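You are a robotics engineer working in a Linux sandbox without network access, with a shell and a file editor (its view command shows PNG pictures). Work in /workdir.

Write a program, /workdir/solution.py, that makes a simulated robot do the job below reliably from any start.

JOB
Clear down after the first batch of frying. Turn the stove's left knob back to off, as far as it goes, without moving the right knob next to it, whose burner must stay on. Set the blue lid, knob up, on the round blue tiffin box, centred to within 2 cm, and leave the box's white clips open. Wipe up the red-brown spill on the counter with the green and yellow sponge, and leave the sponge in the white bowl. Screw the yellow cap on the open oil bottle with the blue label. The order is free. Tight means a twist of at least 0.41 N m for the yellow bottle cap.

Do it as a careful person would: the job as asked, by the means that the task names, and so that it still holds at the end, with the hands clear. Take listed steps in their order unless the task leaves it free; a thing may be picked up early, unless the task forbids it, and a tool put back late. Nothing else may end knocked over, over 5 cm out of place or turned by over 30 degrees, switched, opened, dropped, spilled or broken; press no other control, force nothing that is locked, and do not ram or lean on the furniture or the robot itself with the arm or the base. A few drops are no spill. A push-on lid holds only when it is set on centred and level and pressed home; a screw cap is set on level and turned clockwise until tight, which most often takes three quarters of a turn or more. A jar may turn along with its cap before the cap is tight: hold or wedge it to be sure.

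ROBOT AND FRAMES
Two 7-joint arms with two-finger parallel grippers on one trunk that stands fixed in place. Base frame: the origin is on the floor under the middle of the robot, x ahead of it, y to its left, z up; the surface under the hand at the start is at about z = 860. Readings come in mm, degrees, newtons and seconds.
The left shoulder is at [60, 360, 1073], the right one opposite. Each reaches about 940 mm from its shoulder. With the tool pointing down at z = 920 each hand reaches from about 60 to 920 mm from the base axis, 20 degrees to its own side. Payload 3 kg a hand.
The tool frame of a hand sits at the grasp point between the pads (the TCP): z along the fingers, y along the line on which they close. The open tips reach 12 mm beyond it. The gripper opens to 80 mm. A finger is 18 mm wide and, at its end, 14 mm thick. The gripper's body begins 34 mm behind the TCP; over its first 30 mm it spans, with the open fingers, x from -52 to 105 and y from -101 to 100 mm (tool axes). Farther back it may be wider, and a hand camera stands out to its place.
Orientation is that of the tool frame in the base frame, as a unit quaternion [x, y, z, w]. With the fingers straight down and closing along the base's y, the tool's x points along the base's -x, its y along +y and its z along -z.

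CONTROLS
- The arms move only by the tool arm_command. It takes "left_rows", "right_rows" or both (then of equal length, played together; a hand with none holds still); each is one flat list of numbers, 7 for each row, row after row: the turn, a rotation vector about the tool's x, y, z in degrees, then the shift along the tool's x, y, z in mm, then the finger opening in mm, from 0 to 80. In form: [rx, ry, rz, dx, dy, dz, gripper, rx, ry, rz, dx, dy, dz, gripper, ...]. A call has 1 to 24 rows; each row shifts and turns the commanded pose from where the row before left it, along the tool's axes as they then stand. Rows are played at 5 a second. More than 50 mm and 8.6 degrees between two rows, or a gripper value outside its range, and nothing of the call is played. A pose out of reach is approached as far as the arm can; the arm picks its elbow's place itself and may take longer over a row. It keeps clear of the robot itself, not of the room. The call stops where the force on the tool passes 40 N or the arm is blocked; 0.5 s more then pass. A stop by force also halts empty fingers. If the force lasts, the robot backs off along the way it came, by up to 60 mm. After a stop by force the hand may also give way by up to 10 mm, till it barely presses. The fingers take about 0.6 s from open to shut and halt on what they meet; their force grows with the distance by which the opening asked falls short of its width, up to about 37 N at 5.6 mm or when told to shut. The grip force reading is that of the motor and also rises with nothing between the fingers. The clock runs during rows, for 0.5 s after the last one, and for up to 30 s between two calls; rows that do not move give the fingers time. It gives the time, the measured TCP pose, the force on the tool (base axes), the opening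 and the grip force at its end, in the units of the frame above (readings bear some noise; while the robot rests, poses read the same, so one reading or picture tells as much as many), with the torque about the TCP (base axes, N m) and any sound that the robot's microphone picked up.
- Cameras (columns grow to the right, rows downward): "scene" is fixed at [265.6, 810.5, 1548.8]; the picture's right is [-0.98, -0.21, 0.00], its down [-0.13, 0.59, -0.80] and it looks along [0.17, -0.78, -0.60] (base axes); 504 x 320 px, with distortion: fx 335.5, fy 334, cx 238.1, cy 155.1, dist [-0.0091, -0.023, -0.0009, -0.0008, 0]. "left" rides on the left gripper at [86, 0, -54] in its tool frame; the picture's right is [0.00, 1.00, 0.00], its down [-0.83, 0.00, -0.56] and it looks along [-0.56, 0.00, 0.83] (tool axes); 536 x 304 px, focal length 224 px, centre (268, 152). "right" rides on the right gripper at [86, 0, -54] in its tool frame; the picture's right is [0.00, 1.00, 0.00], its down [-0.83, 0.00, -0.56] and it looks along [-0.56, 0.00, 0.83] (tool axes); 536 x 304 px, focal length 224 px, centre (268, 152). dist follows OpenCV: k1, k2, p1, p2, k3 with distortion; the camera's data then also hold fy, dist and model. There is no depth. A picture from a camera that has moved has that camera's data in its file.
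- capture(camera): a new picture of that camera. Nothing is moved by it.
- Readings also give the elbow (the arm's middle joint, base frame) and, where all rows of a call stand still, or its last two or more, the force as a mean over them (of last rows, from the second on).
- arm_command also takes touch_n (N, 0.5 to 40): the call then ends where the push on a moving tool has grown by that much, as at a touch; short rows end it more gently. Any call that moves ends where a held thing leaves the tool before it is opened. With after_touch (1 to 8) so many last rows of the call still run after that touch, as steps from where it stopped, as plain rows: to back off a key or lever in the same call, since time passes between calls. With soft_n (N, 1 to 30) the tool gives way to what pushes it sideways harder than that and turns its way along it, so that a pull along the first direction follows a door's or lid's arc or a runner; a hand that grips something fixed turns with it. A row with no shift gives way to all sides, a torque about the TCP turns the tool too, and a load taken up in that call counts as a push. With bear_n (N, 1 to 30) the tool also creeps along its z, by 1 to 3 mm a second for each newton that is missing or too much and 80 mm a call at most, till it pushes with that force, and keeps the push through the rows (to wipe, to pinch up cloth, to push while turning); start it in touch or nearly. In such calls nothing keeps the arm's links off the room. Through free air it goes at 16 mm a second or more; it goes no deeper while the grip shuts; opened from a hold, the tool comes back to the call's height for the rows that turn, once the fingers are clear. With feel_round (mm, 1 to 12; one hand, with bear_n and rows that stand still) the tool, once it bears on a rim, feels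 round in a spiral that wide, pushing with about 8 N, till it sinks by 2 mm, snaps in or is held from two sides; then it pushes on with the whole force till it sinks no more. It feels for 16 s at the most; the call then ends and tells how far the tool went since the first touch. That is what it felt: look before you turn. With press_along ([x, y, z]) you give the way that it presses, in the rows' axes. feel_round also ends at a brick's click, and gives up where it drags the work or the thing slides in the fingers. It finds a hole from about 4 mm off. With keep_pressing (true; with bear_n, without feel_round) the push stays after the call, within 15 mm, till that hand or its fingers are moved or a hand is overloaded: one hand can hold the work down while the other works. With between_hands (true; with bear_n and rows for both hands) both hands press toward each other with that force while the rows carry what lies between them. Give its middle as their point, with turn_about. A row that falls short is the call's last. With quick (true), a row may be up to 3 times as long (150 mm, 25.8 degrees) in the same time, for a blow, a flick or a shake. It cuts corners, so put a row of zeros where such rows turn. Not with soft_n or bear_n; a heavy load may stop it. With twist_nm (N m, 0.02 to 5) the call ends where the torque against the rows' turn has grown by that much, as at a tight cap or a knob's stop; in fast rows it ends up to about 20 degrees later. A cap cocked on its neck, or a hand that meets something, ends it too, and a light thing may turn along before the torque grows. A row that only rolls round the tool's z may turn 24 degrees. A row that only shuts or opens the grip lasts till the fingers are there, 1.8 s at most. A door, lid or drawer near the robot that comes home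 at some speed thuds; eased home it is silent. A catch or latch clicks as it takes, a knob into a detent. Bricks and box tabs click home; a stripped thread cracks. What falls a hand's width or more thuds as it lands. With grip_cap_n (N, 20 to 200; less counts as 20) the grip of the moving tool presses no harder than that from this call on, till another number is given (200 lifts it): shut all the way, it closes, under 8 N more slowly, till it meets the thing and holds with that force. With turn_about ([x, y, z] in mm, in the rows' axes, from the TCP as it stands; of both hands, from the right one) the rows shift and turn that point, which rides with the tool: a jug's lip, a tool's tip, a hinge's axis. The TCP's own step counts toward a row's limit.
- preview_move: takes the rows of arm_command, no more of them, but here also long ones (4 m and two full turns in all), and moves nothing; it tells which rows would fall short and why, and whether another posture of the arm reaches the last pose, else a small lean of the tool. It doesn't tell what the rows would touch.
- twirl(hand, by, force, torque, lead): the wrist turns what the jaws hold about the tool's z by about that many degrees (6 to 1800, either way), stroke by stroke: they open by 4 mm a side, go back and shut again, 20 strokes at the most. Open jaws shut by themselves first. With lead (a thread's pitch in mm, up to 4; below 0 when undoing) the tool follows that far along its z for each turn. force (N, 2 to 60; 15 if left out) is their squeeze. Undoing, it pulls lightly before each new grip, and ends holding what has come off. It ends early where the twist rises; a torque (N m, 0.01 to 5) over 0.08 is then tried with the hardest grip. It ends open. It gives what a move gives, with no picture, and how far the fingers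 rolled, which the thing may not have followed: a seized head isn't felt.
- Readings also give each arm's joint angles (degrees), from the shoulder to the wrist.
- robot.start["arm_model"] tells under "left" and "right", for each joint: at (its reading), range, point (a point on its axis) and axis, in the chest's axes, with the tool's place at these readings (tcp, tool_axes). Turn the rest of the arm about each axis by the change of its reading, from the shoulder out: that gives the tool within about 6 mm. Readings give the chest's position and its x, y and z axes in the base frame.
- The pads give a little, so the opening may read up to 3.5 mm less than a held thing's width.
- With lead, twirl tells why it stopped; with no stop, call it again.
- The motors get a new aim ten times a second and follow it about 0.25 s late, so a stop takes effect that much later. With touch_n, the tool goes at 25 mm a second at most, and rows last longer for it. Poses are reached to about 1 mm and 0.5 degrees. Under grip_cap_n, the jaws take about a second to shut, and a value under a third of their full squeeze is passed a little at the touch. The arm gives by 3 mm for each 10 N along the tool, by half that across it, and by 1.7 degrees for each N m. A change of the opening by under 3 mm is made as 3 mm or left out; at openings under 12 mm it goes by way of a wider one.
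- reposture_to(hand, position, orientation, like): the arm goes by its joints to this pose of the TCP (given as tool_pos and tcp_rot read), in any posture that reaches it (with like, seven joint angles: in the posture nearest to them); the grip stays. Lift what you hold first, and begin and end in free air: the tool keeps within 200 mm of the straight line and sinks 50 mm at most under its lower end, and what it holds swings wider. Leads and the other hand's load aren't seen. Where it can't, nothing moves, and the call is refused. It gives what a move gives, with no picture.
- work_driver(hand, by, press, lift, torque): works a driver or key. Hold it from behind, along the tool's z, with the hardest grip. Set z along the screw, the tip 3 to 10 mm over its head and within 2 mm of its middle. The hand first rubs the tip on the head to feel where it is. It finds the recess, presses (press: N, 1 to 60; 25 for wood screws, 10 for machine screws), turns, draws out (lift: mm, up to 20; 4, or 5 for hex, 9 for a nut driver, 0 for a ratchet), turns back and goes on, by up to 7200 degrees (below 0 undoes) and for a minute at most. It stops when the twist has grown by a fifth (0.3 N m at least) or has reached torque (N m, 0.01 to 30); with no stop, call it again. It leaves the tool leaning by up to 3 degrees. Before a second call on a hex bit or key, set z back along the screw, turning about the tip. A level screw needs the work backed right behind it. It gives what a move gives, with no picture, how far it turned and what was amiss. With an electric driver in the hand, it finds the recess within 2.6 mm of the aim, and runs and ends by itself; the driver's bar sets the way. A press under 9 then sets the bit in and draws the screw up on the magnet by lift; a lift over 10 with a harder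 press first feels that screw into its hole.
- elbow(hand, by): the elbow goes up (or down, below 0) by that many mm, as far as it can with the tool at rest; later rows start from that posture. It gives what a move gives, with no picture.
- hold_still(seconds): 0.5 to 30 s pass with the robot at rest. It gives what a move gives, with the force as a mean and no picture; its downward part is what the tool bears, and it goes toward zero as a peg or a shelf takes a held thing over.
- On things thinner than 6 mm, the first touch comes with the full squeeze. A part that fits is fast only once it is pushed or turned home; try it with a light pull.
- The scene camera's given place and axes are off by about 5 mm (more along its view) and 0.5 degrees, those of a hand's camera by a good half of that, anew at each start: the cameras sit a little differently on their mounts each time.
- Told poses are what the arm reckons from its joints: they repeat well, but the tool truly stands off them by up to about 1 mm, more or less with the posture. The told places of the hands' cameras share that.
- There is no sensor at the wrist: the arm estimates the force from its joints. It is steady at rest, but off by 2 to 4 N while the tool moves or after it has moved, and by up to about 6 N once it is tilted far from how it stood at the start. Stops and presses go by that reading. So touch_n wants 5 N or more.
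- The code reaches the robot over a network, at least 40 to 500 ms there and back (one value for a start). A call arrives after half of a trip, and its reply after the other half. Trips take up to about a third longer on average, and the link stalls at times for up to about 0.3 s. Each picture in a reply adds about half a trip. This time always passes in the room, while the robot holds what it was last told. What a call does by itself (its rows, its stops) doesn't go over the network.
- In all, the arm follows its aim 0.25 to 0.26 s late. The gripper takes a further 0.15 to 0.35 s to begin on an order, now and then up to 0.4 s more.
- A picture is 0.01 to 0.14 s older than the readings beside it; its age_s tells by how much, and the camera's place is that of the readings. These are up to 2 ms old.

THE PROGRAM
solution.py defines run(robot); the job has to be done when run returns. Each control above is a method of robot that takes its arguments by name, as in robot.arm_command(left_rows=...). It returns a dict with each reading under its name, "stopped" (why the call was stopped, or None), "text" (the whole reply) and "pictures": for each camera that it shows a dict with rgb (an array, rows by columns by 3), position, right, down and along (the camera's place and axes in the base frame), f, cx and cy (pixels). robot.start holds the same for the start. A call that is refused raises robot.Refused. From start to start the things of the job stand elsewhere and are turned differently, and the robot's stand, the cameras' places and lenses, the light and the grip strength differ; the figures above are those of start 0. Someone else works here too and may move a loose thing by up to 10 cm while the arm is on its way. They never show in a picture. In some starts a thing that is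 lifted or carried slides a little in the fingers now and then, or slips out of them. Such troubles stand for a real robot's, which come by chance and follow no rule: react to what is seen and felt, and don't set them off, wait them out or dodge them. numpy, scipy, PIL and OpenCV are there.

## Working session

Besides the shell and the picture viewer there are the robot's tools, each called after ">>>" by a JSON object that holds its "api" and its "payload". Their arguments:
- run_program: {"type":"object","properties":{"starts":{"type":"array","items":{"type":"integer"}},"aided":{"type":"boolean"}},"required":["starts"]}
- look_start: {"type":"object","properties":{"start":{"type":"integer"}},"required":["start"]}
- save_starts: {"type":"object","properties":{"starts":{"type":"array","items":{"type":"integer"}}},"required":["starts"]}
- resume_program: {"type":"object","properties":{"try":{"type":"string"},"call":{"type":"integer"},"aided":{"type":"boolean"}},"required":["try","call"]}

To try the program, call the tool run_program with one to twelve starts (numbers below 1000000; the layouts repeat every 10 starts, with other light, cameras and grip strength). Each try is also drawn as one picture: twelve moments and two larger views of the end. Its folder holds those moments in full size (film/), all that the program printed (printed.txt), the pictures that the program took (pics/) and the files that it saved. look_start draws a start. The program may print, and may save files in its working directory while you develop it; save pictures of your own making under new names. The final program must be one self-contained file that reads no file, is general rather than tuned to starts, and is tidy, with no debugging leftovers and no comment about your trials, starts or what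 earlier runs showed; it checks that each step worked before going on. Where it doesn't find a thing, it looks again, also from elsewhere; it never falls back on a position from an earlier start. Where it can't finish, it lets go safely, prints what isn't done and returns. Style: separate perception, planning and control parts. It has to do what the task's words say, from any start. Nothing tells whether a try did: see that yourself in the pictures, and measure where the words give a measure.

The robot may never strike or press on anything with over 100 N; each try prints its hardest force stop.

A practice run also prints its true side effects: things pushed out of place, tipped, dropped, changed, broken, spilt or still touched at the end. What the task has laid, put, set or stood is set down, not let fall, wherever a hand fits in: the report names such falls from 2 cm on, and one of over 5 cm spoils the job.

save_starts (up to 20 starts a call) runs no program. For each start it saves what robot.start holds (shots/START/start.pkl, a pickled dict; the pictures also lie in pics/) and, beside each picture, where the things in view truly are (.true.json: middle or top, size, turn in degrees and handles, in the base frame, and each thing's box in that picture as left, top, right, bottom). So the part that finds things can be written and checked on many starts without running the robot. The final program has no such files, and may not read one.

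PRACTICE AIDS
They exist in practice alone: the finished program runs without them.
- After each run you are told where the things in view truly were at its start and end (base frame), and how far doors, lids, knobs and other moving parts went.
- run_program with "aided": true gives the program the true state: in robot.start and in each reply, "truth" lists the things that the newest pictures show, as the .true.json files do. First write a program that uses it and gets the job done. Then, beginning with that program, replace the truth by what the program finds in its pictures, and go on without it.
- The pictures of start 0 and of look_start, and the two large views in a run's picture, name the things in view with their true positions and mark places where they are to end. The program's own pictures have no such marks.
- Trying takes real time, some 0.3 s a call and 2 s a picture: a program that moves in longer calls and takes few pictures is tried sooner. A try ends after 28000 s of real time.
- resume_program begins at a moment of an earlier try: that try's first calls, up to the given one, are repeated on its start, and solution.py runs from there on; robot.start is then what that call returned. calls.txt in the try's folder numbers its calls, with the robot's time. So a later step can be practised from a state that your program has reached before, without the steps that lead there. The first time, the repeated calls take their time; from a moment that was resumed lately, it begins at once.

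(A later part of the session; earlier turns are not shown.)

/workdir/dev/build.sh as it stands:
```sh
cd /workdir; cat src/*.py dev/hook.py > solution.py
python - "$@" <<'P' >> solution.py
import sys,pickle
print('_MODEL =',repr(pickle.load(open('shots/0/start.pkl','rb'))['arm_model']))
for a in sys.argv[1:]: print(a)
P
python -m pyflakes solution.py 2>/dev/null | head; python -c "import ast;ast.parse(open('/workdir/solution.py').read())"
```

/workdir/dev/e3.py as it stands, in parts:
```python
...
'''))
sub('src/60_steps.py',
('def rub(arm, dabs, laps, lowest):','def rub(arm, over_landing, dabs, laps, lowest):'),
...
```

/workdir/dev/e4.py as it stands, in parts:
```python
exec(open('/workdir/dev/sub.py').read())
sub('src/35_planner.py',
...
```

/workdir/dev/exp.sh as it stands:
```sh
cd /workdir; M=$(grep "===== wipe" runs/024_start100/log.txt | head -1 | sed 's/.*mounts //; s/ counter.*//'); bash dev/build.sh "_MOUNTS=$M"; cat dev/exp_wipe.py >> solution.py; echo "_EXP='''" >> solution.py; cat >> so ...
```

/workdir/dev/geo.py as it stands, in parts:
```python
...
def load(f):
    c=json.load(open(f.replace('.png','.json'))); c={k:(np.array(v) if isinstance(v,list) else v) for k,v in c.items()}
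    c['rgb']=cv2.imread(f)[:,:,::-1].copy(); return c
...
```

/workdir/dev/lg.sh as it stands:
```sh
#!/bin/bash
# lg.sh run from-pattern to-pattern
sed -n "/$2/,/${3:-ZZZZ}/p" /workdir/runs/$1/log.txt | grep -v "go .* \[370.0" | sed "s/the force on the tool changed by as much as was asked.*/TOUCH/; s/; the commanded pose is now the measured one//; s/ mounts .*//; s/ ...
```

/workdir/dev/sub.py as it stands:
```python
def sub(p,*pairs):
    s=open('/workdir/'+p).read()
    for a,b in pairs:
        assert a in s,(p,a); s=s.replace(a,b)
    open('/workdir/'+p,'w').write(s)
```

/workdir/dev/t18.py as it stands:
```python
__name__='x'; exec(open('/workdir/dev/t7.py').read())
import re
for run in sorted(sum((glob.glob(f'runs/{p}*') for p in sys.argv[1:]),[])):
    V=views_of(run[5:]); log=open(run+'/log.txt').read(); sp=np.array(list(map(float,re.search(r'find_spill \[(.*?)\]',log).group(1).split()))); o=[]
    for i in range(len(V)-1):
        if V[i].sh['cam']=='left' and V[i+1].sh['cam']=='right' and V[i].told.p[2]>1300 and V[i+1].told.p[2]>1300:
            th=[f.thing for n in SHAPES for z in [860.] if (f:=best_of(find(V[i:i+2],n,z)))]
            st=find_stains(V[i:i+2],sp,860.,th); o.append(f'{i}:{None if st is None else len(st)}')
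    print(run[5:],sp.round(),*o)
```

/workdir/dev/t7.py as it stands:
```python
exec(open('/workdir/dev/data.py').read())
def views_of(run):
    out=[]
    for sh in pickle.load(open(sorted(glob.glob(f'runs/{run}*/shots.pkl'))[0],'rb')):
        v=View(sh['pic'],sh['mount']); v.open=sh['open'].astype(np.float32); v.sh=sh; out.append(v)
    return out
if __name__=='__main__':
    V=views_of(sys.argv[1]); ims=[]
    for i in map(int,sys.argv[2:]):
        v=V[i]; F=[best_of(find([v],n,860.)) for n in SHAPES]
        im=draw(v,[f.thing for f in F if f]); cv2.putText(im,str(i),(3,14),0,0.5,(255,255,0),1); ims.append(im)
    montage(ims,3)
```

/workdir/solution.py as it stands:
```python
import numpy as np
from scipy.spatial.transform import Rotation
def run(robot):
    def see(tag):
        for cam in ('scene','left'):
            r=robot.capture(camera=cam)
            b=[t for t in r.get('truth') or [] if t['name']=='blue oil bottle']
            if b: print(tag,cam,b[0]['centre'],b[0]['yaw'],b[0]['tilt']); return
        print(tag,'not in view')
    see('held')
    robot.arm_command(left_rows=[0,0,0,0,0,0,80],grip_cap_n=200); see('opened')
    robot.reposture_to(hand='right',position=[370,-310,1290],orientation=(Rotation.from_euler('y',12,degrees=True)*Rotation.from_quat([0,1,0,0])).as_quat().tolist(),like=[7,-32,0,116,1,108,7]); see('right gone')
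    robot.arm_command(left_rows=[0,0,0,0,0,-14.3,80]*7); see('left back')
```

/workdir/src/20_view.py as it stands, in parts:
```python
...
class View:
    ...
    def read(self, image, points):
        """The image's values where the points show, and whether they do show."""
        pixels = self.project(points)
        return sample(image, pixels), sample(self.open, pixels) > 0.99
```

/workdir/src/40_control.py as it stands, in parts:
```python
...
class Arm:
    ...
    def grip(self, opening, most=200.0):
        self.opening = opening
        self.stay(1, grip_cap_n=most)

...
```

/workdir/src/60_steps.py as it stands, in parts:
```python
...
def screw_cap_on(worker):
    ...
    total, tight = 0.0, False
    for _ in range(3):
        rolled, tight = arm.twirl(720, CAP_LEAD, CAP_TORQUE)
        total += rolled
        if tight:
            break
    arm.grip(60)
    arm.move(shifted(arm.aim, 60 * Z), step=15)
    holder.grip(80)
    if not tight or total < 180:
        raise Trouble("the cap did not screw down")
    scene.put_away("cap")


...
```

>>> {"api": "resume_program", "payload": {"try": "runs/027_start4", "call": 166, "aided": true}}

```text
start 4: the program ran to its end; ended at 327 s after 7 calls; force stops 0; side effects: tiffin clip2 was changed; picture: runs/029_start4/film.png
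truly, at the start (base frame, mm): left stove knob middle [934.0, 5.0, 906.0], turned to 90.0 degrees (shut 0.0, open 170.0); tiffin lid middle [349.0, 285.0, 879.0], turned -93.0 degrees; blue tiffin box middle [568.0, 132.0, 903.0], turned -3.0 degrees; sponge middle [275.0, 72.0, 876.0]; blue oil bottle middle [454.0, -218.0, 961.0], turned -115.0 degrees; right stove knob middle [934.0, -85.0, 906.0], turned to 90.0 degrees (shut 0.0, open 170.0); kadai pan middle [674.0, -240.0, 908.0], turned -90.0 degrees; mustard cup middle [602.0, -401.0, 885.0], turned -90.0 degrees; back tiffin clip middle [512.0, 214.0, 906.0], turned to 100.0 degrees (shut 0.0, open 100.0); coriander cup middle [663.0, -411.0, 885.0], turned -90.0 degrees; cumin cup middle [563.0, -449.0, 885.0], turned -90.0 degrees; cereal bowl middle [397.0, -372.0, 894.0], turned 93.0 degrees; chilli cup middle [624.0, -459.0, 885.0], turned -90.0 degrees; spice spoon middle [687.0, -481.0, 907.0], turned -110.0 degrees; round spice box middle [624.0, -459.0, 890.0], turned -90.0 degrees; salt jar lid middle [879.0, -256.0, 967.0], turned -90.0 degrees
truly, at the end (base frame, mm): left stove knob middle [934.0, 5.0, 906.0], turned to 0.5 degrees (shut 0.0, open 170.0); tiffin lid middle [349.0, 285.0, 879.0], turned -93.0 degrees; blue tiffin box middle [568.0, 132.0, 903.0], turned -4.0 degrees; sponge middle [397.0, -372.0, 900.0]; mixing bowl top [397.0, -372.0, 868.0], turned 93.0 degrees; blue oil bottle middle [457.0, -206.0, 961.0], turned -110.0 degrees; right stove knob middle [934.0, -85.0, 906.0], turned to 90.0 degrees (shut 0.0, open 170.0); yellow bottle cap middle [457.0, -206.0, 1057.0], turned -63.0 degrees; front tiffin clip middle [515.0, 51.0, 925.0], turned to 57.5 degrees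 (shut 0.0, open 100.0); cereal bowl middle [397.0, -372.0, 894.0], turned 93.0 degrees; kadai pan middle [674.0, -240.0, 908.0], turned -90.0 degrees; blue work mat middle [734.0, -183.0, 861.0], turned -90.0 degrees; mustard cup middle [602.0, -401.0, 885.0], turned -90.0 degrees; back tiffin clip middle [512.0, 214.0, 906.0], turned to 100.0 degrees (shut 0.0, open 100.0); side tiffin clip middle [668.0, 133.0, 906.0], turned to 100.0 degrees (shut 0.0, open 100.0); cumin cup middle [563.0, -450.0, 885.0], turned -90.0 degrees
truly, parts that move: left stove knob turns from 0 (shut) to 170 (open) degrees: 90 at the start, 0.5 to 90 on the way, 0.5 at the end; right stove knob turns from 0 (shut) to 170 (open) degrees: 90 at the start, 90 to 90 on the way, 90 at the end; back tiffin clip turns from 0 (shut) to 100 (open) degrees: 100 at the start, 100 to 100 on the way, 100 at the end; front tiffin clip turns from 0 (shut) to 100 (open) degrees: 57.5 at the start, 57.5 to 57.5 on the way, 57.5 at the end; side tiffin clip turns from 0 (shut) to 100 (open) degrees: 100 at the start, 100 to 100 on the way, 100 at the end
held scene [455.0, -216.0, 962.0] -120.0 1
opened scene [462.0, -215.0, 962.0] -118.0 3
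right gone scene [460.0, -212.0, 961.0] -120.0 1
left back scene [457.0, -206.0, 961.0] -110.0 0
```

```bash
cd /workdir; python - <<'E'
s=open('solution.py').read()
s=s.replace("robot.arm_command(left_rows=[0,0,0,0,0,0,80],grip_cap_n=200); see('opened')","""for g in (58,61,64,67,70,73,76,80):
        r=robot.arm_command(left_rows=[0,0,0,0,0,0,g]); see(f"to {g}: {r['left_finger_gap']} {r['left_finger_force']} {r['left_wrist_force']} {r['t']}")""")
open('solution.py','w').write(s)
E
```

```text
(no output)
```

>>> {"api": "resume_program", "payload": {"try": "runs/027_start4", "call": 166, "aided": true}}

```text
start 4: the program ran to its end; ended at 337 s after 21 calls; force stops 0; side effects: tiffin clip2 was changed; picture: runs/030_start4/film.png
truly, at the start (base frame, mm): left stove knob middle [934.0, 5.0, 906.0], turned to 90.0 degrees (shut 0.0, open 170.0); tiffin lid middle [349.0, 285.0, 879.0], turned -93.0 degrees; blue tiffin box middle [568.0, 132.0, 903.0], turned -3.0 degrees; sponge middle [275.0, 72.0, 876.0]; blue oil bottle middle [454.0, -218.0, 961.0], turned -115.0 degrees; right stove knob middle [934.0, -85.0, 906.0], turned to 90.0 degrees (shut 0.0, open 170.0); kadai pan middle [674.0, -240.0, 908.0], turned -90.0 degrees; mustard cup middle [602.0, -401.0, 885.0], turned -90.0 degrees; back tiffin clip middle [512.0, 214.0, 906.0], turned to 100.0 degrees (shut 0.0, open 100.0); coriander cup middle [663.0, -411.0, 885.0], turned -90.0 degrees; cumin cup middle [563.0, -449.0, 885.0], turned -90.0 degrees; cereal bowl middle [397.0, -372.0, 894.0], turned 93.0 degrees; chilli cup middle [624.0, -459.0, 885.0], turned -90.0 degrees; spice spoon middle [687.0, -481.0, 907.0], turned -110.0 degrees; round spice box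 middle [624.0, -459.0, 890.0], turned -90.0 degrees; salt jar lid middle [879.0, -256.0, 967.0], turned -90.0 degrees
truly, at the end (base frame, mm): left stove knob middle [934.0, 5.0, 906.0], turned to 0.5 degrees (shut 0.0, open 170.0); tiffin lid middle [349.0, 285.0, 879.0], turned -93.0 degrees; blue tiffin box middle [568.0, 132.0, 903.0], turned -4.0 degrees; sponge middle [397.0, -372.0, 900.0]; mixing bowl top [397.0, -372.0, 868.0], turned 93.0 degrees; blue oil bottle middle [454.0, -212.0, 961.0], turned -120.0 degrees; right stove knob middle [934.0, -85.0, 906.0], turned to 90.0 degrees (shut 0.0, open 170.0); yellow bottle cap middle [454.0, -212.0, 1057.0], turned -73.0 degrees; front tiffin clip middle [515.0, 51.0, 925.0], turned to 57.5 degrees (shut 0.0, open 100.0); cereal bowl middle [397.0, -372.0, 894.0], turned 93.0 degrees; kadai pan middle [674.0, -240.0, 908.0], turned -90.0 degrees; blue work mat middle [734.0, -183.0, 861.0], turned -90.0 degrees; mustard cup middle [602.0, -401.0, 885.0], turned -90.0 degrees; back tiffin clip middle [512.0, 214.0, 906.0], turned to 100.0 degrees (shut 0.0, open 100.0); side tiffin clip middle [668.0, 133.0, 906.0], turned to 100.0 degrees (shut 0.0, open 100.0); cumin cup middle [563.0, -450.0, 885.0], turned -90.0 degrees
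truly, parts that move: left stove knob turns from 0 (shut) to 170 (open) degrees: 90 at the start, 0.5 to 90 on the way, 0.5 at the end; right stove knob turns from 0 (shut) to 170 (open) degrees: 90 at the start, 90 to 90 on the way, 90 at the end; back tiffin clip turns from 0 (shut) to 100 (open) degrees: 100 at the start, 100 to 100 on the way, 100 at the end; front tiffin clip turns from 0 (shut) to 100 (open) degrees: 57.5 at the start, 57.5 to 57.5 on the way, 57.5 at the end; side tiffin clip turns from 0 (shut) to 100 (open) degrees: 100 at the start, 100 to 100 on the way, 100 at the end
held scene [455.0, -216.0, 962.0] -120.0 1
to 58: 61.6 21.9 [-0.4, -2.5, 3.5] 323.3 scene [455.0, -215.0, 961.0] -121.0 1
to 61: 68.2 37.6 [0.5, -2.3, 4.2] 325.0 scene [456.0, -217.0, 963.0] -122.0 4
to 64: 64.7 14.9 [-0.3, 0.2, 4.2] 326.4 scene [455.0, -217.0, 962.0] -121.0 3
to 67: 67.5 0.7 [-0.8, -0.9, 3.5] 327.3 scene [455.0, -214.0, 962.0] -120.0 2
to 70: 69.4 0.0 [-0.4, -2.4, 3.6] 328.7 scene [455.0, -214.0, 962.0] -120.0 2
to 73: 72.5 0.2 [-0.7, -1.8, 4.1] 330.1 scene [455.0, -215.0, 962.0] -120.0 2
to 76: 75.7 0.1 [-0.8, -2.0, 3.9] 331.4 scene [455.0, -215.0, 962.0] -120.0 2
to 80: 79.6 0.1 [-1.3, -2.1, 4.4] 332.7 scene [455.0, -214.0, 962.0] -120.0 2
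right gone scene [454.0, -214.0, 962.0] -120.0 2
left back scene [454.0, -212.0, 961.0] -120.0 0
```

```bash
cd /workdir; sed -i 's/(58,61,64,67,70,73,76,80)/(70,80)/' solution.py
```

```text
(no output)
```

>>> {"api": "resume_program", "payload": {"try": "runs/027_start4", "call": 166, "aided": true}}

```text
start 4: the program ran to its end; ended at 328 s after 9 calls; force stops 0; side effects: tiffin clip2 was changed; picture: runs/031_start4/film.png
truly, at the start (base frame, mm): left stove knob middle [934.0, 5.0, 906.0], turned to 90.0 degrees (shut 0.0, open 170.0); tiffin lid middle [349.0, 285.0, 879.0], turned -93.0 degrees; blue tiffin box middle [568.0, 132.0, 903.0], turned -3.0 degrees; sponge middle [275.0, 72.0, 876.0]; blue oil bottle middle [454.0, -218.0, 961.0], turned -115.0 degrees; right stove knob middle [934.0, -85.0, 906.0], turned to 90.0 degrees (shut 0.0, open 170.0); kadai pan middle [674.0, -240.0, 908.0], turned -90.0 degrees; mustard cup middle [602.0, -401.0, 885.0], turned -90.0 degrees; back tiffin clip middle [512.0, 214.0, 906.0], turned to 100.0 degrees (shut 0.0, open 100.0); coriander cup middle [663.0, -411.0, 885.0], turned -90.0 degrees; cumin cup middle [563.0, -449.0, 885.0], turned -90.0 degrees; cereal bowl middle [397.0, -372.0, 894.0], turned 93.0 degrees; chilli cup middle [624.0, -459.0, 885.0], turned -90.0 degrees; spice spoon middle [687.0, -481.0, 907.0], turned -110.0 degrees; round spice box middle [624.0, -459.0, 890.0], turned -90.0 degrees; salt jar lid middle [879.0, -256.0, 967.0], turned -90.0 degrees
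truly, at the end (base frame, mm): left stove knob middle [934.0, 5.0, 906.0], turned to 0.5 degrees (shut 0.0, open 170.0); tiffin lid middle [349.0, 285.0, 879.0], turned -93.0 degrees; blue tiffin box middle [568.0, 132.0, 903.0], turned -4.0 degrees; sponge middle [397.0, -372.0, 900.0]; mixing bowl top [397.0, -372.0, 868.0], turned 93.0 degrees; blue oil bottle middle [458.0, -213.0, 961.0], turned -120.0 degrees; right stove knob middle [934.0, -85.0, 906.0], turned to 90.0 degrees (shut 0.0, open 170.0); yellow bottle cap middle [458.0, -213.0, 1057.0], turned -74.0 degrees; front tiffin clip middle [515.0, 51.0, 925.0], turned to 57.5 degrees (shut 0.0, open 100.0); cereal bowl middle [397.0, -372.0, 894.0], turned 93.0 degrees; kadai pan middle [674.0, -240.0, 908.0], turned -90.0 degrees; blue work mat middle [734.0, -183.0, 861.0], turned -90.0 degrees; mustard cup middle [602.0, -401.0, 885.0], turned -90.0 degrees; back tiffin clip middle [512.0, 214.0, 906.0], turned to 100.0 degrees (shut 0.0, open 100.0); side tiffin clip middle [668.0, 133.0, 906.0], turned to 100.0 degrees (shut 0.0, open 100.0); cumin cup middle [563.0, -450.0, 885.0], turned -90.0 degrees
truly, parts that move: left stove knob turns from 0 (shut) to 170 (open) degrees: 90 at the start, 0.5 to 90 on the way, 0.5 at the end; right stove knob turns from 0 (shut) to 170 (open) degrees: 90 at the start, 90 to 90 on the way, 90 at the end; back tiffin clip turns from 0 (shut) to 100 (open) degrees: 100 at the start, 100 to 100 on the way, 100 at the end; front tiffin clip turns from 0 (shut) to 100 (open) degrees: 57.5 at the start, 57.5 to 57.5 on the way, 57.5 at the end; side tiffin clip turns from 0 (shut) to 100 (open) degrees: 100 at the start, 100 to 100 on the way, 100 at the end
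held scene [455.0, -216.0, 962.0] -120.0 1
to 70: 69.4 0.1 [-2.2, -3.7, 3.6] 322.9 scene [457.0, -213.0, 961.0] -120.0 1
to 80: 79.6 0.0 [-1.8, -3.1, 4.0] 324.0 scene [458.0, -213.0, 961.0] -120.0 0
right gone scene [458.0, -213.0, 961.0] -120.0 0
left back scene [458.0, -213.0, 961.0] -120.0 0
```

```bash
cd /workdir; python - <<'E'
exec(open('/workdir/dev/sub.py').read())
sub('src/60_steps.py',('''    holder.grip(80)
    if not tight''','''    # The squeezed bottle springs back, and would rock if the fingers did not stay close round it at first.
    holder.grip(70)
    holder.grip(80)
    if not tight'''))
E
bash dev/build.sh; grep -c "slipped" runs/*/printed.txt | grep -v ":0"; grep -h "Trying" runs/0[12][0-9]*/printed.txt | sort | uniq -c
```

```text
runs/018_start1/printed.txt:1
runs/021_start1/printed.txt:1
runs/023_start4/printed.txt:1
      2 Trying to calibrate the hand cameras: the bowl is not to be seen.
      1 Trying to leave the sponge in the bowl: the right hand was stopped short: stopped in row 3 (right hand): the held thing left the tool; the commanded pose is now the measured one.
      1 Trying to set the lid on the box: reposture_to was refused: it found no way there; nothing moved.
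      4 Trying to set the lid on the box: the box could not be closed in on.
      2 Trying to set the lid on the box: the fingers closed without the lid.
      3 Trying to set the lid on the box: the lid slipped out of the left hand.
      2 Trying to turn the left knob off: the left hand was stopped short: out of reach.
      1 Trying to turn the left knob off: the left hand was stopped short: stopped in row 12 (left hand): the force on the tool passed its limit at 40 N (the readings are from after the stop); the commanded pose is now the measured one.
      2 Trying to turn the left knob off: the left hand was stopped short: stopped in row 12 (left hand): the force on the tool passed its limit at 41 N (the readings are from after the stop); the commanded pose is now the measured one.
      1 Trying to turn the left knob off: the left hand was stopped short: stopped in row 12 (left hand): the force on the tool passed its limit at 42 N (the readings are from after the stop); the commanded pose is now the measured one.
      1 Trying to wipe up the spill: the bowl is not to be seen.
     13 Trying to wipe up the spill: the left hand has no clear way there.
      3 Trying to wipe up the spill: the spill is not to be seen.
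      1 Trying to wipe up the spill: the sponge did not meet the counter.
```

>>> {"api": "run_program", "payload": {"starts": [4,116,114,136,124], "aided": true}}

```text
start 4: the program ran to its end; ended at 408 s after 227 calls; force stops 0; side effects: none; picture: runs/032_start4/film.png
truly, at the start (base frame, mm): left stove knob middle [934.0, 5.0, 906.0], turned to 90.0 degrees (shut 0.0, open 170.0); tiffin lid middle [349.0, 285.0, 879.0], turned -93.0 degrees; blue tiffin box middle [568.0, 132.0, 903.0], turned -3.0 degrees; sponge middle [275.0, 72.0, 876.0]; blue oil bottle middle [454.0, -218.0, 961.0], turned -115.0 degrees; right stove knob middle [934.0, -85.0, 906.0], turned to 90.0 degrees (shut 0.0, open 170.0); kadai pan middle [674.0, -240.0, 908.0], turned -90.0 degrees; mustard cup middle [602.0, -401.0, 885.0], turned -90.0 degrees; back tiffin clip middle [512.0, 214.0, 906.0], turned to 100.0 degrees (shut 0.0, open 100.0); coriander cup middle [663.0, -411.0, 885.0], turned -90.0 degrees; cumin cup middle [563.0, -449.0, 885.0], turned -90.0 degrees; cereal bowl middle [397.0, -372.0, 894.0], turned 93.0 degrees; chilli cup middle [624.0, -459.0, 885.0], turned -90.0 degrees; spice spoon middle [687.0, -481.0, 907.0], turned -110.0 degrees; round spice box middle [624.0, -459.0, 890.0], turned -90.0 degrees; salt jar lid middle [879.0, -256.0, 967.0], turned -90.0 degrees
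truly, at the end (base frame, mm): left stove knob middle [934.0, 5.0, 906.0], turned to -0.0 degrees (shut 0.0, open 170.0); tiffin lid middle [569.0, 130.0, 960.0], turned -99.0 degrees; blue tiffin box middle [568.0, 132.0, 903.0], turned -4.0 degrees; sponge middle [397.0, -372.0, 900.0]; mixing bowl top [397.0, -372.0, 868.0], turned 93.0 degrees; blue oil bottle middle [455.0, -217.0, 961.0], turned -120.0 degrees; right stove knob middle [934.0, -85.0, 906.0], turned to 90.0 degrees (shut 0.0, open 170.0); yellow bottle cap middle [455.0, -217.0, 1057.0], turned -93.0 degrees; cereal bowl middle [397.0, -372.0, 894.0], turned 93.0 degrees; back tiffin clip middle [512.0, 214.0, 906.0], turned to 100.0 degrees (shut 0.0, open 100.0)
truly, parts that move: left stove knob turns from 0 (shut) to 170 (open) degrees: 90 at the start, -0 to 90 on the way, -0 at the end; right stove knob turns from 0 (shut) to 170 (open) degrees: 90 at the start, 90 to 90 on the way, 90 at the end; back tiffin clip turns from 0 (shut) to 100 (open) degrees: 100 at the start, 100 to 100 on the way, 100 at the end; front tiffin clip turns from 0 (shut) to 100 (open) degrees: 100 at the start, 100 to 100 on the way, 100 at the end; side tiffin clip turns from 0 (shut) to 100 (open) degrees: 100 at the start, 100 to 100 on the way, 100 at the end; left counter cupboard door turns from 0 (shut) to 108 (open) degrees: 0 at the start, 0 to 0 on the way, 0 at the end; top counter unit drawer slides from 0 (shut) to 475 (open) mm: 0 at the start, 0 to 0 on the way, 0 at the end
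Done: calibrate the hand cameras.
Done: turn the left knob off.
Done: wipe up the spill.
Done: leave the sponge in the bowl.
Done: screw the cap on the oil bottle.
Trying to set the lid on the box: the lid slipped out of the left hand.
Done: set the lid on the box.
calls 227 cpu 58

start 116: the program ran to its end; ended at 387 s after 195 calls; force stops 0; side effects: none; picture: runs/032_start116/film.png
truly, at the start (base frame, mm): left stove knob middle [934.0, 105.0, 906.0], turned to 90.0 degrees (shut 0.0, open 170.0); tiffin lid middle [314.0, 291.0, 879.0], turned -148.0 degrees; blue tiffin box middle [515.0, 253.0, 903.0], turned 20.0 degrees; sponge middle [320.0, 96.0, 876.0]; mixing bowl top [353.0, -352.0, 868.0], turned -15.0 degrees; blue oil bottle middle [475.0, -112.0, 961.0], turned -87.0 degrees; right stove knob middle [934.0, 15.0, 906.0], turned to 90.0 degrees (shut 0.0, open 170.0); front tiffin clip middle [498.0, 155.0, 906.0], turned to 100.0 degrees (shut 0.0, open 100.0); mustard cup middle [602.0, -301.0, 885.0], turned -90.0 degrees; back tiffin clip middle [430.0, 305.0, 906.0], turned to 100.0 degrees (shut 0.0, open 100.0); kadai pan middle [674.0, -140.0, 908.0], turned -90.0 degrees; cumin cup middle [562.0, -350.0, 885.0], turned -90.0 degrees; coriander cup middle [663.0, -311.0, 885.0], turned -90.0 degrees; chilli cup middle [624.0, -359.0, 885.0], turned -90.0 degrees; side tiffin clip middle [606.0, 294.0, 906.0], turned to 100.0 degrees (shut 0.0, open 100.0); round spice box middle [624.0, -359.0, 890.0], turned -90.0 degrees
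truly, at the end (base frame, mm): left stove knob middle [934.0, 105.0, 906.0], turned to -0.0 degrees (shut 0.0, open 170.0); tiffin lid middle [517.0, 253.0, 960.0], turned -148.0 degrees; blue tiffin box middle [515.0, 253.0, 903.0], turned 20.0 degrees; sponge middle [352.0, -353.0, 900.0]; mixing bowl top [353.0, -352.0, 868.0], turned -15.0 degrees; blue oil bottle middle [475.0, -112.0, 961.0], turned -82.0 degrees; right stove knob middle [934.0, 15.0, 906.0], turned to 90.0 degrees (shut 0.0, open 170.0); yellow bottle cap middle [475.0, -112.0, 1057.0], turned -81.0 degrees; back tiffin clip middle [430.0, 305.0, 906.0], turned to 100.0 degrees (shut 0.0, open 100.0); cereal bowl middle [353.0, -352.0, 894.0], turned -15.0 degrees; front tiffin clip middle [498.0, 155.0, 906.0], turned to 100.0 degrees (shut 0.0, open 100.0)
truly, parts that move: left stove knob turns from 0 (shut) to 170 (open) degrees: 90 at the start, -0 to 90 on the way, -0 at the end; right stove knob turns from 0 (shut) to 170 (open) degrees: 90 at the start, 90 to 90 on the way, 90 at the end; front tiffin clip turns from 0 (shut) to 100 (open) degrees: 100 at the start, 100 to 100 on the way, 100 at the end; back tiffin clip turns from 0 (shut) to 100 (open) degrees: 100 at the start, 100 to 100 on the way, 100 at the end; side tiffin clip turns from 0 (shut) to 100 (open) degrees: 100 at the start, 100 to 100 on the way, 100 at the end; left counter cupboard door turns from 0 (shut) to 108 (open) degrees: 0 at the start, 0 to 0 on the way, 0 at the end
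Done: calibrate the hand cameras.
Done: turn the left knob off.
Done: wipe up the spill.
Done: leave the sponge in the bowl.
Done: screw the cap on the oil bottle.
Done: set the lid on the box.
calls 195 cpu 59

start 114: the program ran to its end; ended at 449 s after 202 calls; force stops 0; side effects: none; picture: runs/032_start114/film.png
truly, at the start (base frame, mm): left stove knob middle [934.0, 5.0, 906.0], turned to 90.0 degrees (shut 0.0, open 170.0); tiffin lid middle [349.0, 285.0, 879.0], turned -93.0 degrees; blue tiffin box middle [568.0, 132.0, 903.0], turned -3.0 degrees; sponge middle [275.0, 72.0, 876.0]; mixing bowl top [397.0, -372.0, 868.0], turned 93.0 degrees; blue oil bottle middle [454.0, -218.0, 961.0], turned -115.0 degrees; right stove knob middle [934.0, -85.0, 906.0], turned to 90.0 degrees (shut 0.0, open 170.0); back tiffin clip middle [512.0, 214.0, 906.0], turned to 100.0 degrees (shut 0.0, open 100.0); front tiffin clip middle [513.0, 49.0, 906.0], turned to 100.0 degrees (shut 0.0, open 100.0); kadai pan middle [674.0, -240.0, 908.0], turned -90.0 degrees; cereal bowl middle [397.0, -372.0, 894.0], turned 93.0 degrees; side tiffin clip middle [668.0, 133.0, 906.0], turned to 100.0 degrees (shut 0.0, open 100.0); yellow bottle cap middle [320.0, -130.0, 868.0], turned -90.0 degrees; mustard cup middle [602.0, -401.0, 885.0], turned -90.0 degrees; cumin cup middle [563.0, -449.0, 885.0], turned -90.0 degrees
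truly, at the end (base frame, mm): left stove knob middle [934.0, 5.0, 906.0], turned to 0.6 degrees (shut 0.0, open 170.0); tiffin lid middle [571.0, 132.0, 960.0], turned -93.0 degrees; blue tiffin box middle [568.0, 132.0, 903.0], turned -4.0 degrees; sponge middle [398.0, -371.0, 900.0]; mixing bowl top [397.0, -372.0, 868.0], turned 93.0 degrees; blue oil bottle middle [454.0, -218.0, 961.0], turned -120.0 degrees; right stove knob middle [934.0, -85.0, 906.0], turned to 90.0 degrees (shut 0.0, open 170.0); yellow bottle cap middle [454.0, -218.0, 1057.0], turned -91.0 degrees; cereal bowl middle [397.0, -372.0, 894.0], turned 93.0 degrees; back tiffin clip middle [512.0, 214.0, 906.0], turned to 100.0 degrees (shut 0.0, open 100.0)
truly, parts that move: left stove knob turns from 0 (shut) to 170 (open) degrees: 90 at the start, 0.6 to 90 on the way, 0.6 at the end; right stove knob turns from 0 (shut) to 170 (open) degrees: 90 at the start, 90 to 90 on the way, 90 at the end; back tiffin clip turns from 0 (shut) to 100 (open) degrees: 100 at the start, 100 to 100 on the way, 100 at the end; front tiffin clip turns from 0 (shut) to 100 (open) degrees: 100 at the start, 100 to 100 on the way, 100 at the end; side tiffin clip turns from 0 (shut) to 100 (open) degrees: 100 at the start, 100 to 100 on the way, 100 at the end; top counter unit drawer slides from 0 (shut) to 475 (open) mm: 0 at the start, 0 to 0 on the way, 0 at the end
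Done: calibrate the hand cameras.
Done: turn the left knob off.
Done: wipe up the spill.
Done: leave the sponge in the bowl.
Done: screw the cap on the oil bottle.
Done: set the lid on the box.
calls 202 cpu 51

start 136: the program ran to its end; ended at 386 s after 196 calls; force stops 0; side effects: none; picture: runs/032_start136/film.png
truly, at the start (base frame, mm): left stove knob middle [934.0, 105.0, 906.0], turned to 90.0 degrees (shut 0.0, open 170.0); tiffin lid middle [314.0, 291.0, 879.0], turned -148.0 degrees; blue tiffin box middle [515.0, 253.0, 903.0], turned 20.0 degrees; sponge middle [320.0, 96.0, 876.0]; mixing bowl top [353.0, -352.0, 868.0], turned -15.0 degrees; blue oil bottle middle [475.0, -112.0, 961.0], turned -87.0 degrees; right stove knob middle [934.0, 15.0, 906.0], turned to 90.0 degrees (shut 0.0, open 170.0); kadai pan middle [674.0, -140.0, 908.0], turned -90.0 degrees; mustard cup middle [602.0, -301.0, 885.0], turned -90.0 degrees; front tiffin clip middle [498.0, 155.0, 906.0], turned to 100.0 degrees (shut 0.0, open 100.0); cumin cup middle [562.0, -350.0, 885.0], turned -90.0 degrees; coriander cup middle [663.0, -311.0, 885.0], turned -90.0 degrees; side tiffin clip middle [606.0, 294.0, 906.0], turned to 100.0 degrees (shut 0.0, open 100.0); yellow bottle cap middle [320.0, -30.0, 868.0], turned -90.0 degrees; back tiffin clip middle [430.0, 305.0, 906.0], turned to 100.0 degrees (shut 0.0, open 100.0); blue work mat middle [734.0, -83.0, 861.0], turned -90.0 degrees
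truly, at the end (base frame, mm): left stove knob middle [934.0, 105.0, 906.0], turned to 0.1 degrees (shut 0.0, open 170.0); tiffin lid middle [515.0, 253.0, 960.0], turned -148.0 degrees; blue tiffin box middle [515.0, 253.0, 903.0], turned 20.0 degrees; sponge middle [353.0, -353.0, 900.0]; mixing bowl top [353.0, -352.0, 868.0], turned -15.0 degrees; blue oil bottle middle [475.0, -112.0, 961.0], turned -85.0 degrees; right stove knob middle [934.0, 15.0, 906.0], turned to 90.0 degrees (shut 0.0, open 170.0); yellow bottle cap middle [475.0, -112.0, 1057.0], turned -82.0 degrees; back tiffin clip middle [430.0, 305.0, 906.0], turned to 100.0 degrees (shut 0.0, open 100.0); cereal bowl middle [353.0, -352.0, 894.0], turned -15.0 degrees; front tiffin clip middle [498.0, 155.0, 906.0], turned to 100.0 degrees (shut 0.0, open 100.0)
truly, parts that move: left stove knob turns from 0 (shut) to 170 (open) degrees: 90 at the start, -0 to 90 on the way, 0.1 at the end; right stove knob turns from 0 (shut) to 170 (open) degrees: 90 at the start, 90 to 90 on the way, 90 at the end; front tiffin clip turns from 0 (shut) to 100 (open) degrees: 100 at the start, 100 to 100 on the way, 100 at the end; side tiffin clip turns from 0 (shut) to 100 (open) degrees: 100 at the start, 100 to 100 on the way, 100 at the end; back tiffin clip turns from 0 (shut) to 100 (open) degrees: 100 at the start, 100 to 100 on the way, 100 at the end; left counter cupboard door turns from 0 (shut) to 108 (open) degrees: 0 at the start, 0 to 0 on the way, 0 at the end
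Done: calibrate the hand cameras.
Done: turn the left knob off.
Done: wipe up the spill.
Done: leave the sponge in the bowl.
Done: screw the cap on the oil bottle.
Done: set the lid on the box.
calls 196 cpu 55

start 124: the program ran to its end; ended at 415 s after 199 calls; force stops 0; side effects: none; picture: runs/032_start124/film.png
truly, at the start (base frame, mm): left stove knob middle [934.0, 5.0, 906.0], turned to 90.0 degrees (shut 0.0, open 170.0); tiffin lid middle [349.0, 285.0, 879.0], turned -93.0 degrees; blue tiffin box middle [568.0, 132.0, 903.0], turned -3.0 degrees; sponge middle [275.0, 72.0, 876.0]; mixing bowl top [397.0, -372.0, 868.0], turned 93.0 degrees; blue oil bottle middle [454.0, -218.0, 961.0], turned -115.0 degrees; right stove knob middle [934.0, -85.0, 906.0], turned to 90.0 degrees (shut 0.0, open 170.0); kadai pan middle [674.0, -240.0, 908.0], turned -90.0 degrees; mustard cup middle [602.0, -401.0, 885.0], turned -90.0 degrees; back tiffin clip middle [512.0, 214.0, 906.0], turned to 100.0 degrees (shut 0.0, open 100.0); cereal bowl middle [397.0, -372.0, 894.0], turned 93.0 degrees; coriander cup middle [663.0, -411.0, 885.0], turned -90.0 degrees; cumin cup middle [563.0, -449.0, 885.0], turned -90.0 degrees; chilli cup middle [624.0, -459.0, 885.0], turned -90.0 degrees; round spice box middle [624.0, -459.0, 890.0], turned -90.0 degrees; spice spoon middle [687.0, -481.0, 907.0], turned -110.0 degrees
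truly, at the end (base frame, mm): left stove knob middle [934.0, 5.0, 906.0], turned to -0.0 degrees (shut 0.0, open 170.0); tiffin lid middle [570.0, 132.0, 960.0], turned -93.0 degrees; blue tiffin box middle [568.0, 132.0, 903.0], turned -4.0 degrees; sponge middle [398.0, -373.0, 900.0]; mixing bowl top [397.0, -372.0, 868.0], turned 93.0 degrees; blue oil bottle middle [455.0, -217.0, 961.0], turned -120.0 degrees; right stove knob middle [934.0, -85.0, 906.0], turned to 90.0 degrees (shut 0.0, open 170.0); yellow bottle cap middle [455.0, -217.0, 1057.0], turned -72.0 degrees; cereal bowl middle [397.0, -372.0, 894.0], turned 93.0 degrees; back tiffin clip middle [512.0, 214.0, 906.0], turned to 100.0 degrees (shut 0.0, open 100.0)
truly, parts that move: left stove knob turns from 0 (shut) to 170 (open) degrees: 90 at the start, -0 to 90 on the way, -0 at the end; right stove knob turns from 0 (shut) to 170 (open) degrees: 90 at the start, 90 to 90 on the way, 90 at the end; back tiffin clip turns from 0 (shut) to 100 (open) degrees: 100 at the start, 100 to 100 on the way, 100 at the end; front tiffin clip turns from 0 (shut) to 100 (open) degrees: 100 at the start, 100 to 100 on the way, 100 at the end; side tiffin clip turns from 0 (shut) to 100 (open) degrees: 100 at the start, 100 to 100 on the way, 100 at the end; left counter cupboard door turns from 0 (shut) to 108 (open) degrees: 0 at the start, 0 to 0 on the way, 0 at the end; top counter unit drawer slides from 0 (shut) to 475 (open) mm: 0 at the start, 0 to 0 on the way, 0 at the end
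Done: calibrate the hand cameras.
Done: turn the left knob off.
Done: wipe up the spill.
Done: leave the sponge in the bowl.
Done: screw the cap on the oil bottle.
Done: set the lid on the box.
calls 199 cpu 53
```

```bash
cd /workdir; python dev/t18.py 032; grep -h "find_stains" runs/032*/log.txt | tr '\n' ' '; cat dev/exp_wipe.py | head -60; python - <<'E'
import pickle
S=pickle.load(open('/workdir/runs/032_start4/shots.pkl','rb')); last=None
for i,s in enumerate(S):
    for t in s['truth'] or []:
        if 'spill' in t['name'] or 'wip' in str(t):
            k={a:b for a,b in t.items() if a!='box'}
            if k!=last: print(i,str(k)[:300])
            last=k
E
```

```text
032_start114 [501. -19.] 0:1865 16:1993 22:1976 24:1988 38:0 47:0
032_start116 [502.  82.] 0:1922 16:1869 22:1885 24:1870 38:0 47:0
032_start124 [502. -20.] 0:2070 16:1871 22:1868 24:1877 38:0 47:0
032_start136 [503.  80.] 0:1931 16:1875 22:1895 24:1871 38:0 47:0
032_start4 [505. -23.] 0:1934 16:1828 22:1828 24:1818 38:0 47:0 53:0
   find_stains (1932, [499.7, -20.4])    find_stains (0, '')    find_stains (1864, [499.4, 80.0])    find_stains (0, '')    find_stains (1848, [500.8, -19.6])    find_stains (0, '')    find_stains (1840, [499.7, 80.3])    find_stains (0, '')    find_stains (1818, [500.2, -19.6])    find_stains (0, '') 
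def run(robot):
    robot.start.setdefault('arm_model', _MODEL)
    w = Worker(robot); arm = w.arms[0]; arm.opening = 32; arm.mount = np.array(_MOUNTS[0])
    R = arm.pose.R; ims = []
    def look(tag):
        p = arm.pose.p.copy()
        arm.move(Pose(at(p, 930), R), Pose(np.array([505, -5, 1000.]), R), Pose(np.array([505, -65, 1140.]), R), step=25) if False else arm.move(Pose(at(p, 930), R), Pose(np.array([510, 0, 1100.]), R), Pose(np.array([505, -65, 1140.]), R), step=30)
        v = arm.view()
        ch = Chart((400, -120), (600, 80), 0.5); P = ch.points(860.5)
        im = np.dstack([v.read(v.rgb[..., k].astype(float), P)[0] for k in range(3)])
        im = (255 * (im / 255) ** .6).astype(np.uint8).copy(); cv2.putText(im, tag, (3, 14), 0, .5, (255, 255, 0), 1)
        ims.append(im)
        arm.move(Pose(np.array([510, 0, 1100.]), R), Pose(np.array([500, -3, 930.]), R), step=30)
    def down(x, y):
        arm.move(Pose(np.array([x, y, 893.]), R), step=15); arm.touch(Pose(np.array([x, y, 883.]), R), 2.5, force=10)
    def press(pts, step=12):
        arm.play([Pose(at(p, arm.aim.p[2]), R) for p in pts], step, bear_n=6)
    exec(_EXP)
    while len(ims) % 4: ims.append(ims[0] * 0)
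    cv2.imwrite('exp.png', np.vstack([np.hstack(ims[i:i + 4]) for i in range(0, len(ims), 4)])[:, :, ::-1])
```

View /workdir/runs/032_start4/film.png

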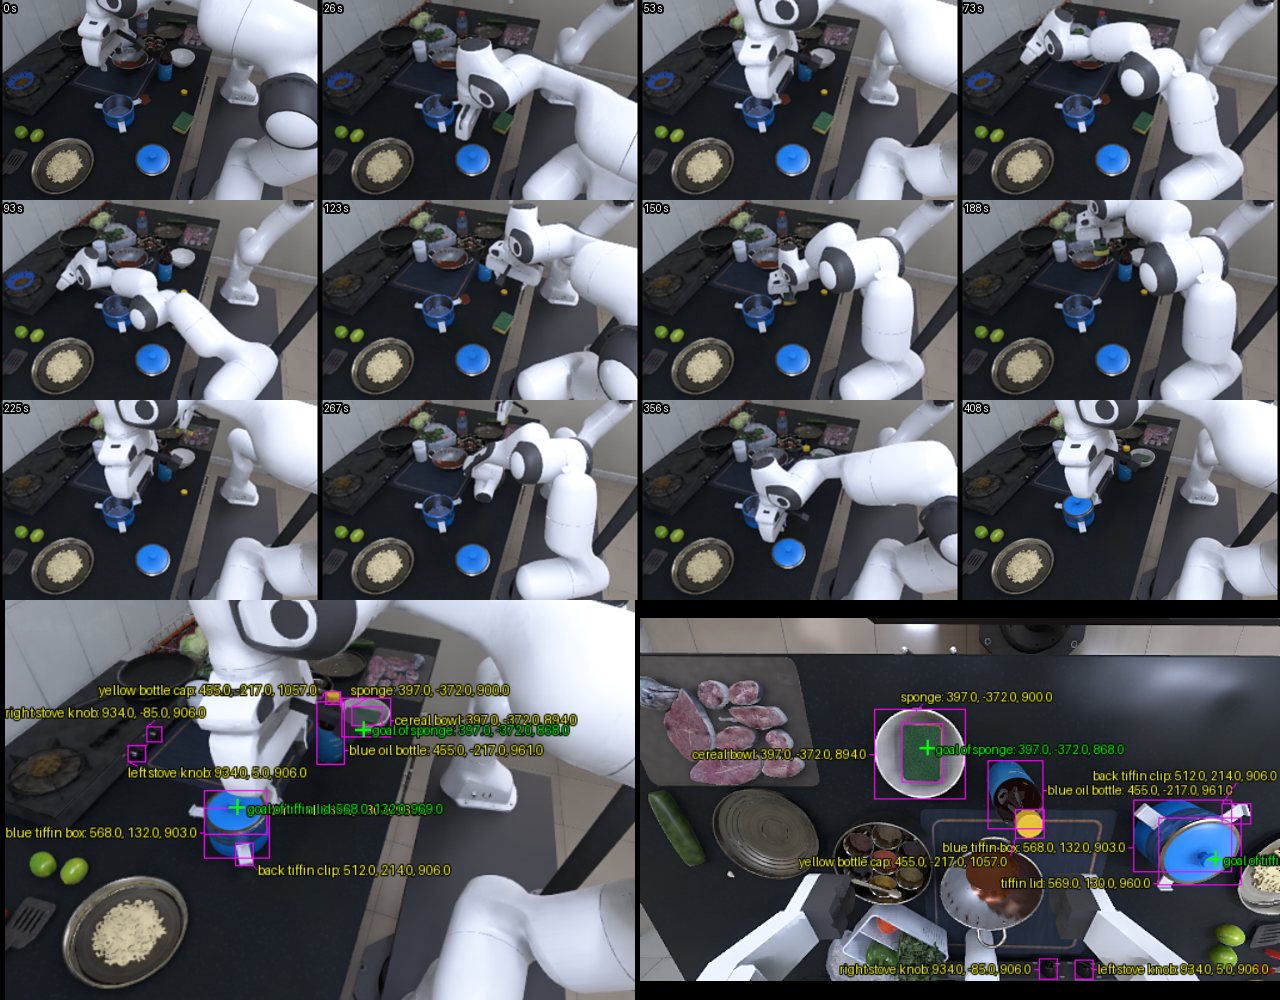

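```bash
cd /workdir; grep -rl "wiped over" . 2>/dev/null | head; W=150 dev/lg.sh 032_start4 "= set the" | grep -v "note box" | head -50
```

```text
===== set the lid on the box after call 165
166 t328 repos r n0  [370.2,-310.1,1290.2] gap 60.1 0.0 F [2,1,-2] q [7,-32,0,116,1,108,8] 
167 t330 l n7  [426.7,-115.5,972.8] gap 79.6 0.2 F [-0,-4,4] q [57,12,-12,138,145,60,18] 
168 t331 l n4  [427.4,-115.3,1124.8] gap 79.6 0.0 F [-1,-3,3] q [57,-5,-9,134,136,41,31] 
169 t335 repos l n0  [369.7,310.8,1290.7] gap 79.6 0.0 F [2,-1,0] q [8,-32,0,115,1,108,8] 
170 shot 47 left
171 shot 48 right
   note lid [350.1,285.5,860.2] 0 err [1.1,0.5,0.2]
   note bottle [454.7,-217.3,860.2] 0 err [-0.3,-0.3,0.2]
   go left merit 28 [569.7,134.2,1125.2] yaw 0 tilt 10 [22,5,0,101,3,81,21]
172 t338 repos l n0  [569.9,133.8,1125.2] gap 79.6 0.0 F [1,0,0] q [19,5,3,101,3,82,21] 
173 shot 49 left
   go left merit 23 [350.8,285.5,892.9] yaw 0 tilt 10 [12,-38,0,144,2,83,12]
174 t344 repos l n0  [364.3,286.2,1124.8] gap 79.6 0.0 F [2,-1,-0] q [12,-38,0,144,2,83,11] 
175 shot 50 left
   note lid [350.3,285,860.2] 0 err [1.3,0,0.2]
176 t346 l n7  [365,284.8,972.2] gap 59.7 0.1 F [-0,0,0] q [12,-27,0,160,3,57,10] 
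177 shot 51 left
   note lid [350.1,284.5,860.2] 0 err [1.1,-0.5,0.2]
178 t348 l n2  [355.5,284.4,924.4] gap 59.7 0.0 F [2,0,-1] q [12,-22,1,165,3,47,10] 
179 shot 52 left
   note lid [349.6,284.5,860.2] 0 err [0.6,-0.5,0.2]
180 t349 l n1  [355.8,284.4,924.8] gap 59.7 0.1 F [1,1,-0] q [12,-22,1,165,3,47,10] 
181 t351 l n9 {'touch_n': 10} [349.9,284.2,892.2] gap 59.7 0.2 F [-0,1,-1] q [12,-17,1,167,4,40,10] 
182 t353 l n1 {'grip_cap_n': 200} [350,284.2,892.7] gap 28.5 37.2 F [1,0,-0] q [12,-18,1,167,4,40,10] 
183 t355 l n4  [357.9,284.6,936.8] gap 28.5 36.5 F [0,0,-0] q [12,-24,1,164,3,50,10] 
   go left merit 28 [569.5,132.1,973.7] yaw -0 tilt 10 [21,6,1,106,3,76,21]
184 t356 l n18  [402.7,251.5,1016.7] gap 0.0 28.4 F [1,2,-1] q [13,-23,3,149,4,63,13] heard: thud;stopped in row 7 (left hand): the held thing left th
TROUBLE the lid slipped out of the left hand
185 t358 r n1 {'grip_cap_n': 200.0} [369.9,-309.8,1290.2] gap 80.0 0.1 F [0,0,-2] q [7,-32,0,116,1,108,8] 
186 t359 l n1 {'grip_cap_n': 200.0} [402.6,251.6,1016.7] gap 59.7 0.1 F [1,1,-1] q [13,-23,3,149,4,63,13] 
187 t360 l n3  [401.9,251.8,1125.6] gap 59.7 0.0 F [0,-0,-2] q [12,-29,2,138,3,81,14] 
188 t362 repos l n0  [370.2,310.1,1290] gap 59.7 0.1 F [1,-0,-0] q [7,-32,0,116,1,108,8] 
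===== set the lid on the box after call 188
189 shot 53 left
190 shot 54 right
   note lid [376.4,264.1,860.2] 0 err [1.4,0.1,0.2]
   note bottle [454.7,-217.2,860.2] 0 err [-0.3,-0.2,0.2]
   go left merit 28 [569.4,134.1,1125.2] yaw 0 tilt 10 [22,5,0,102,3,81,21]
191 t365 repos l n0  [569.4,134.1,1124.8] gap 59.7 0.0 F [-1,0,-2] q [18,5,4,101,3,82,22] 
192 shot 55 left
   go left merit 28 [376.4,264.1,892.2] yaw 0 tilt 0 [16,-41,0,148,0,73,16]
193 t368 repos l n0  [376.3,263.8,1125.4] gap 59.7 0.0 F [2,-1,1] q [17,-41,0,148,0,73,16] 
194 shot 56 left
   note lid [376.5,263.5,860.2] 0 err [1.5,-0.5,0.2]
195 t370 l n7  [376.9,263.4,972.2] gap 59.7 0.0 F [2,-1,2] q [16,-30,0,164,0,45,16] 
196 shot 57 left
   note lid [376.4,263.2,860.2] 0 err [1.4,-0.8,0.2]
197 t372 l n2  [376.2,262.8,924.3] gap 59.7 0.1 F [1,0,-0] q [16,-22,0,167,0,35,16] 
198 shot 58 left
```

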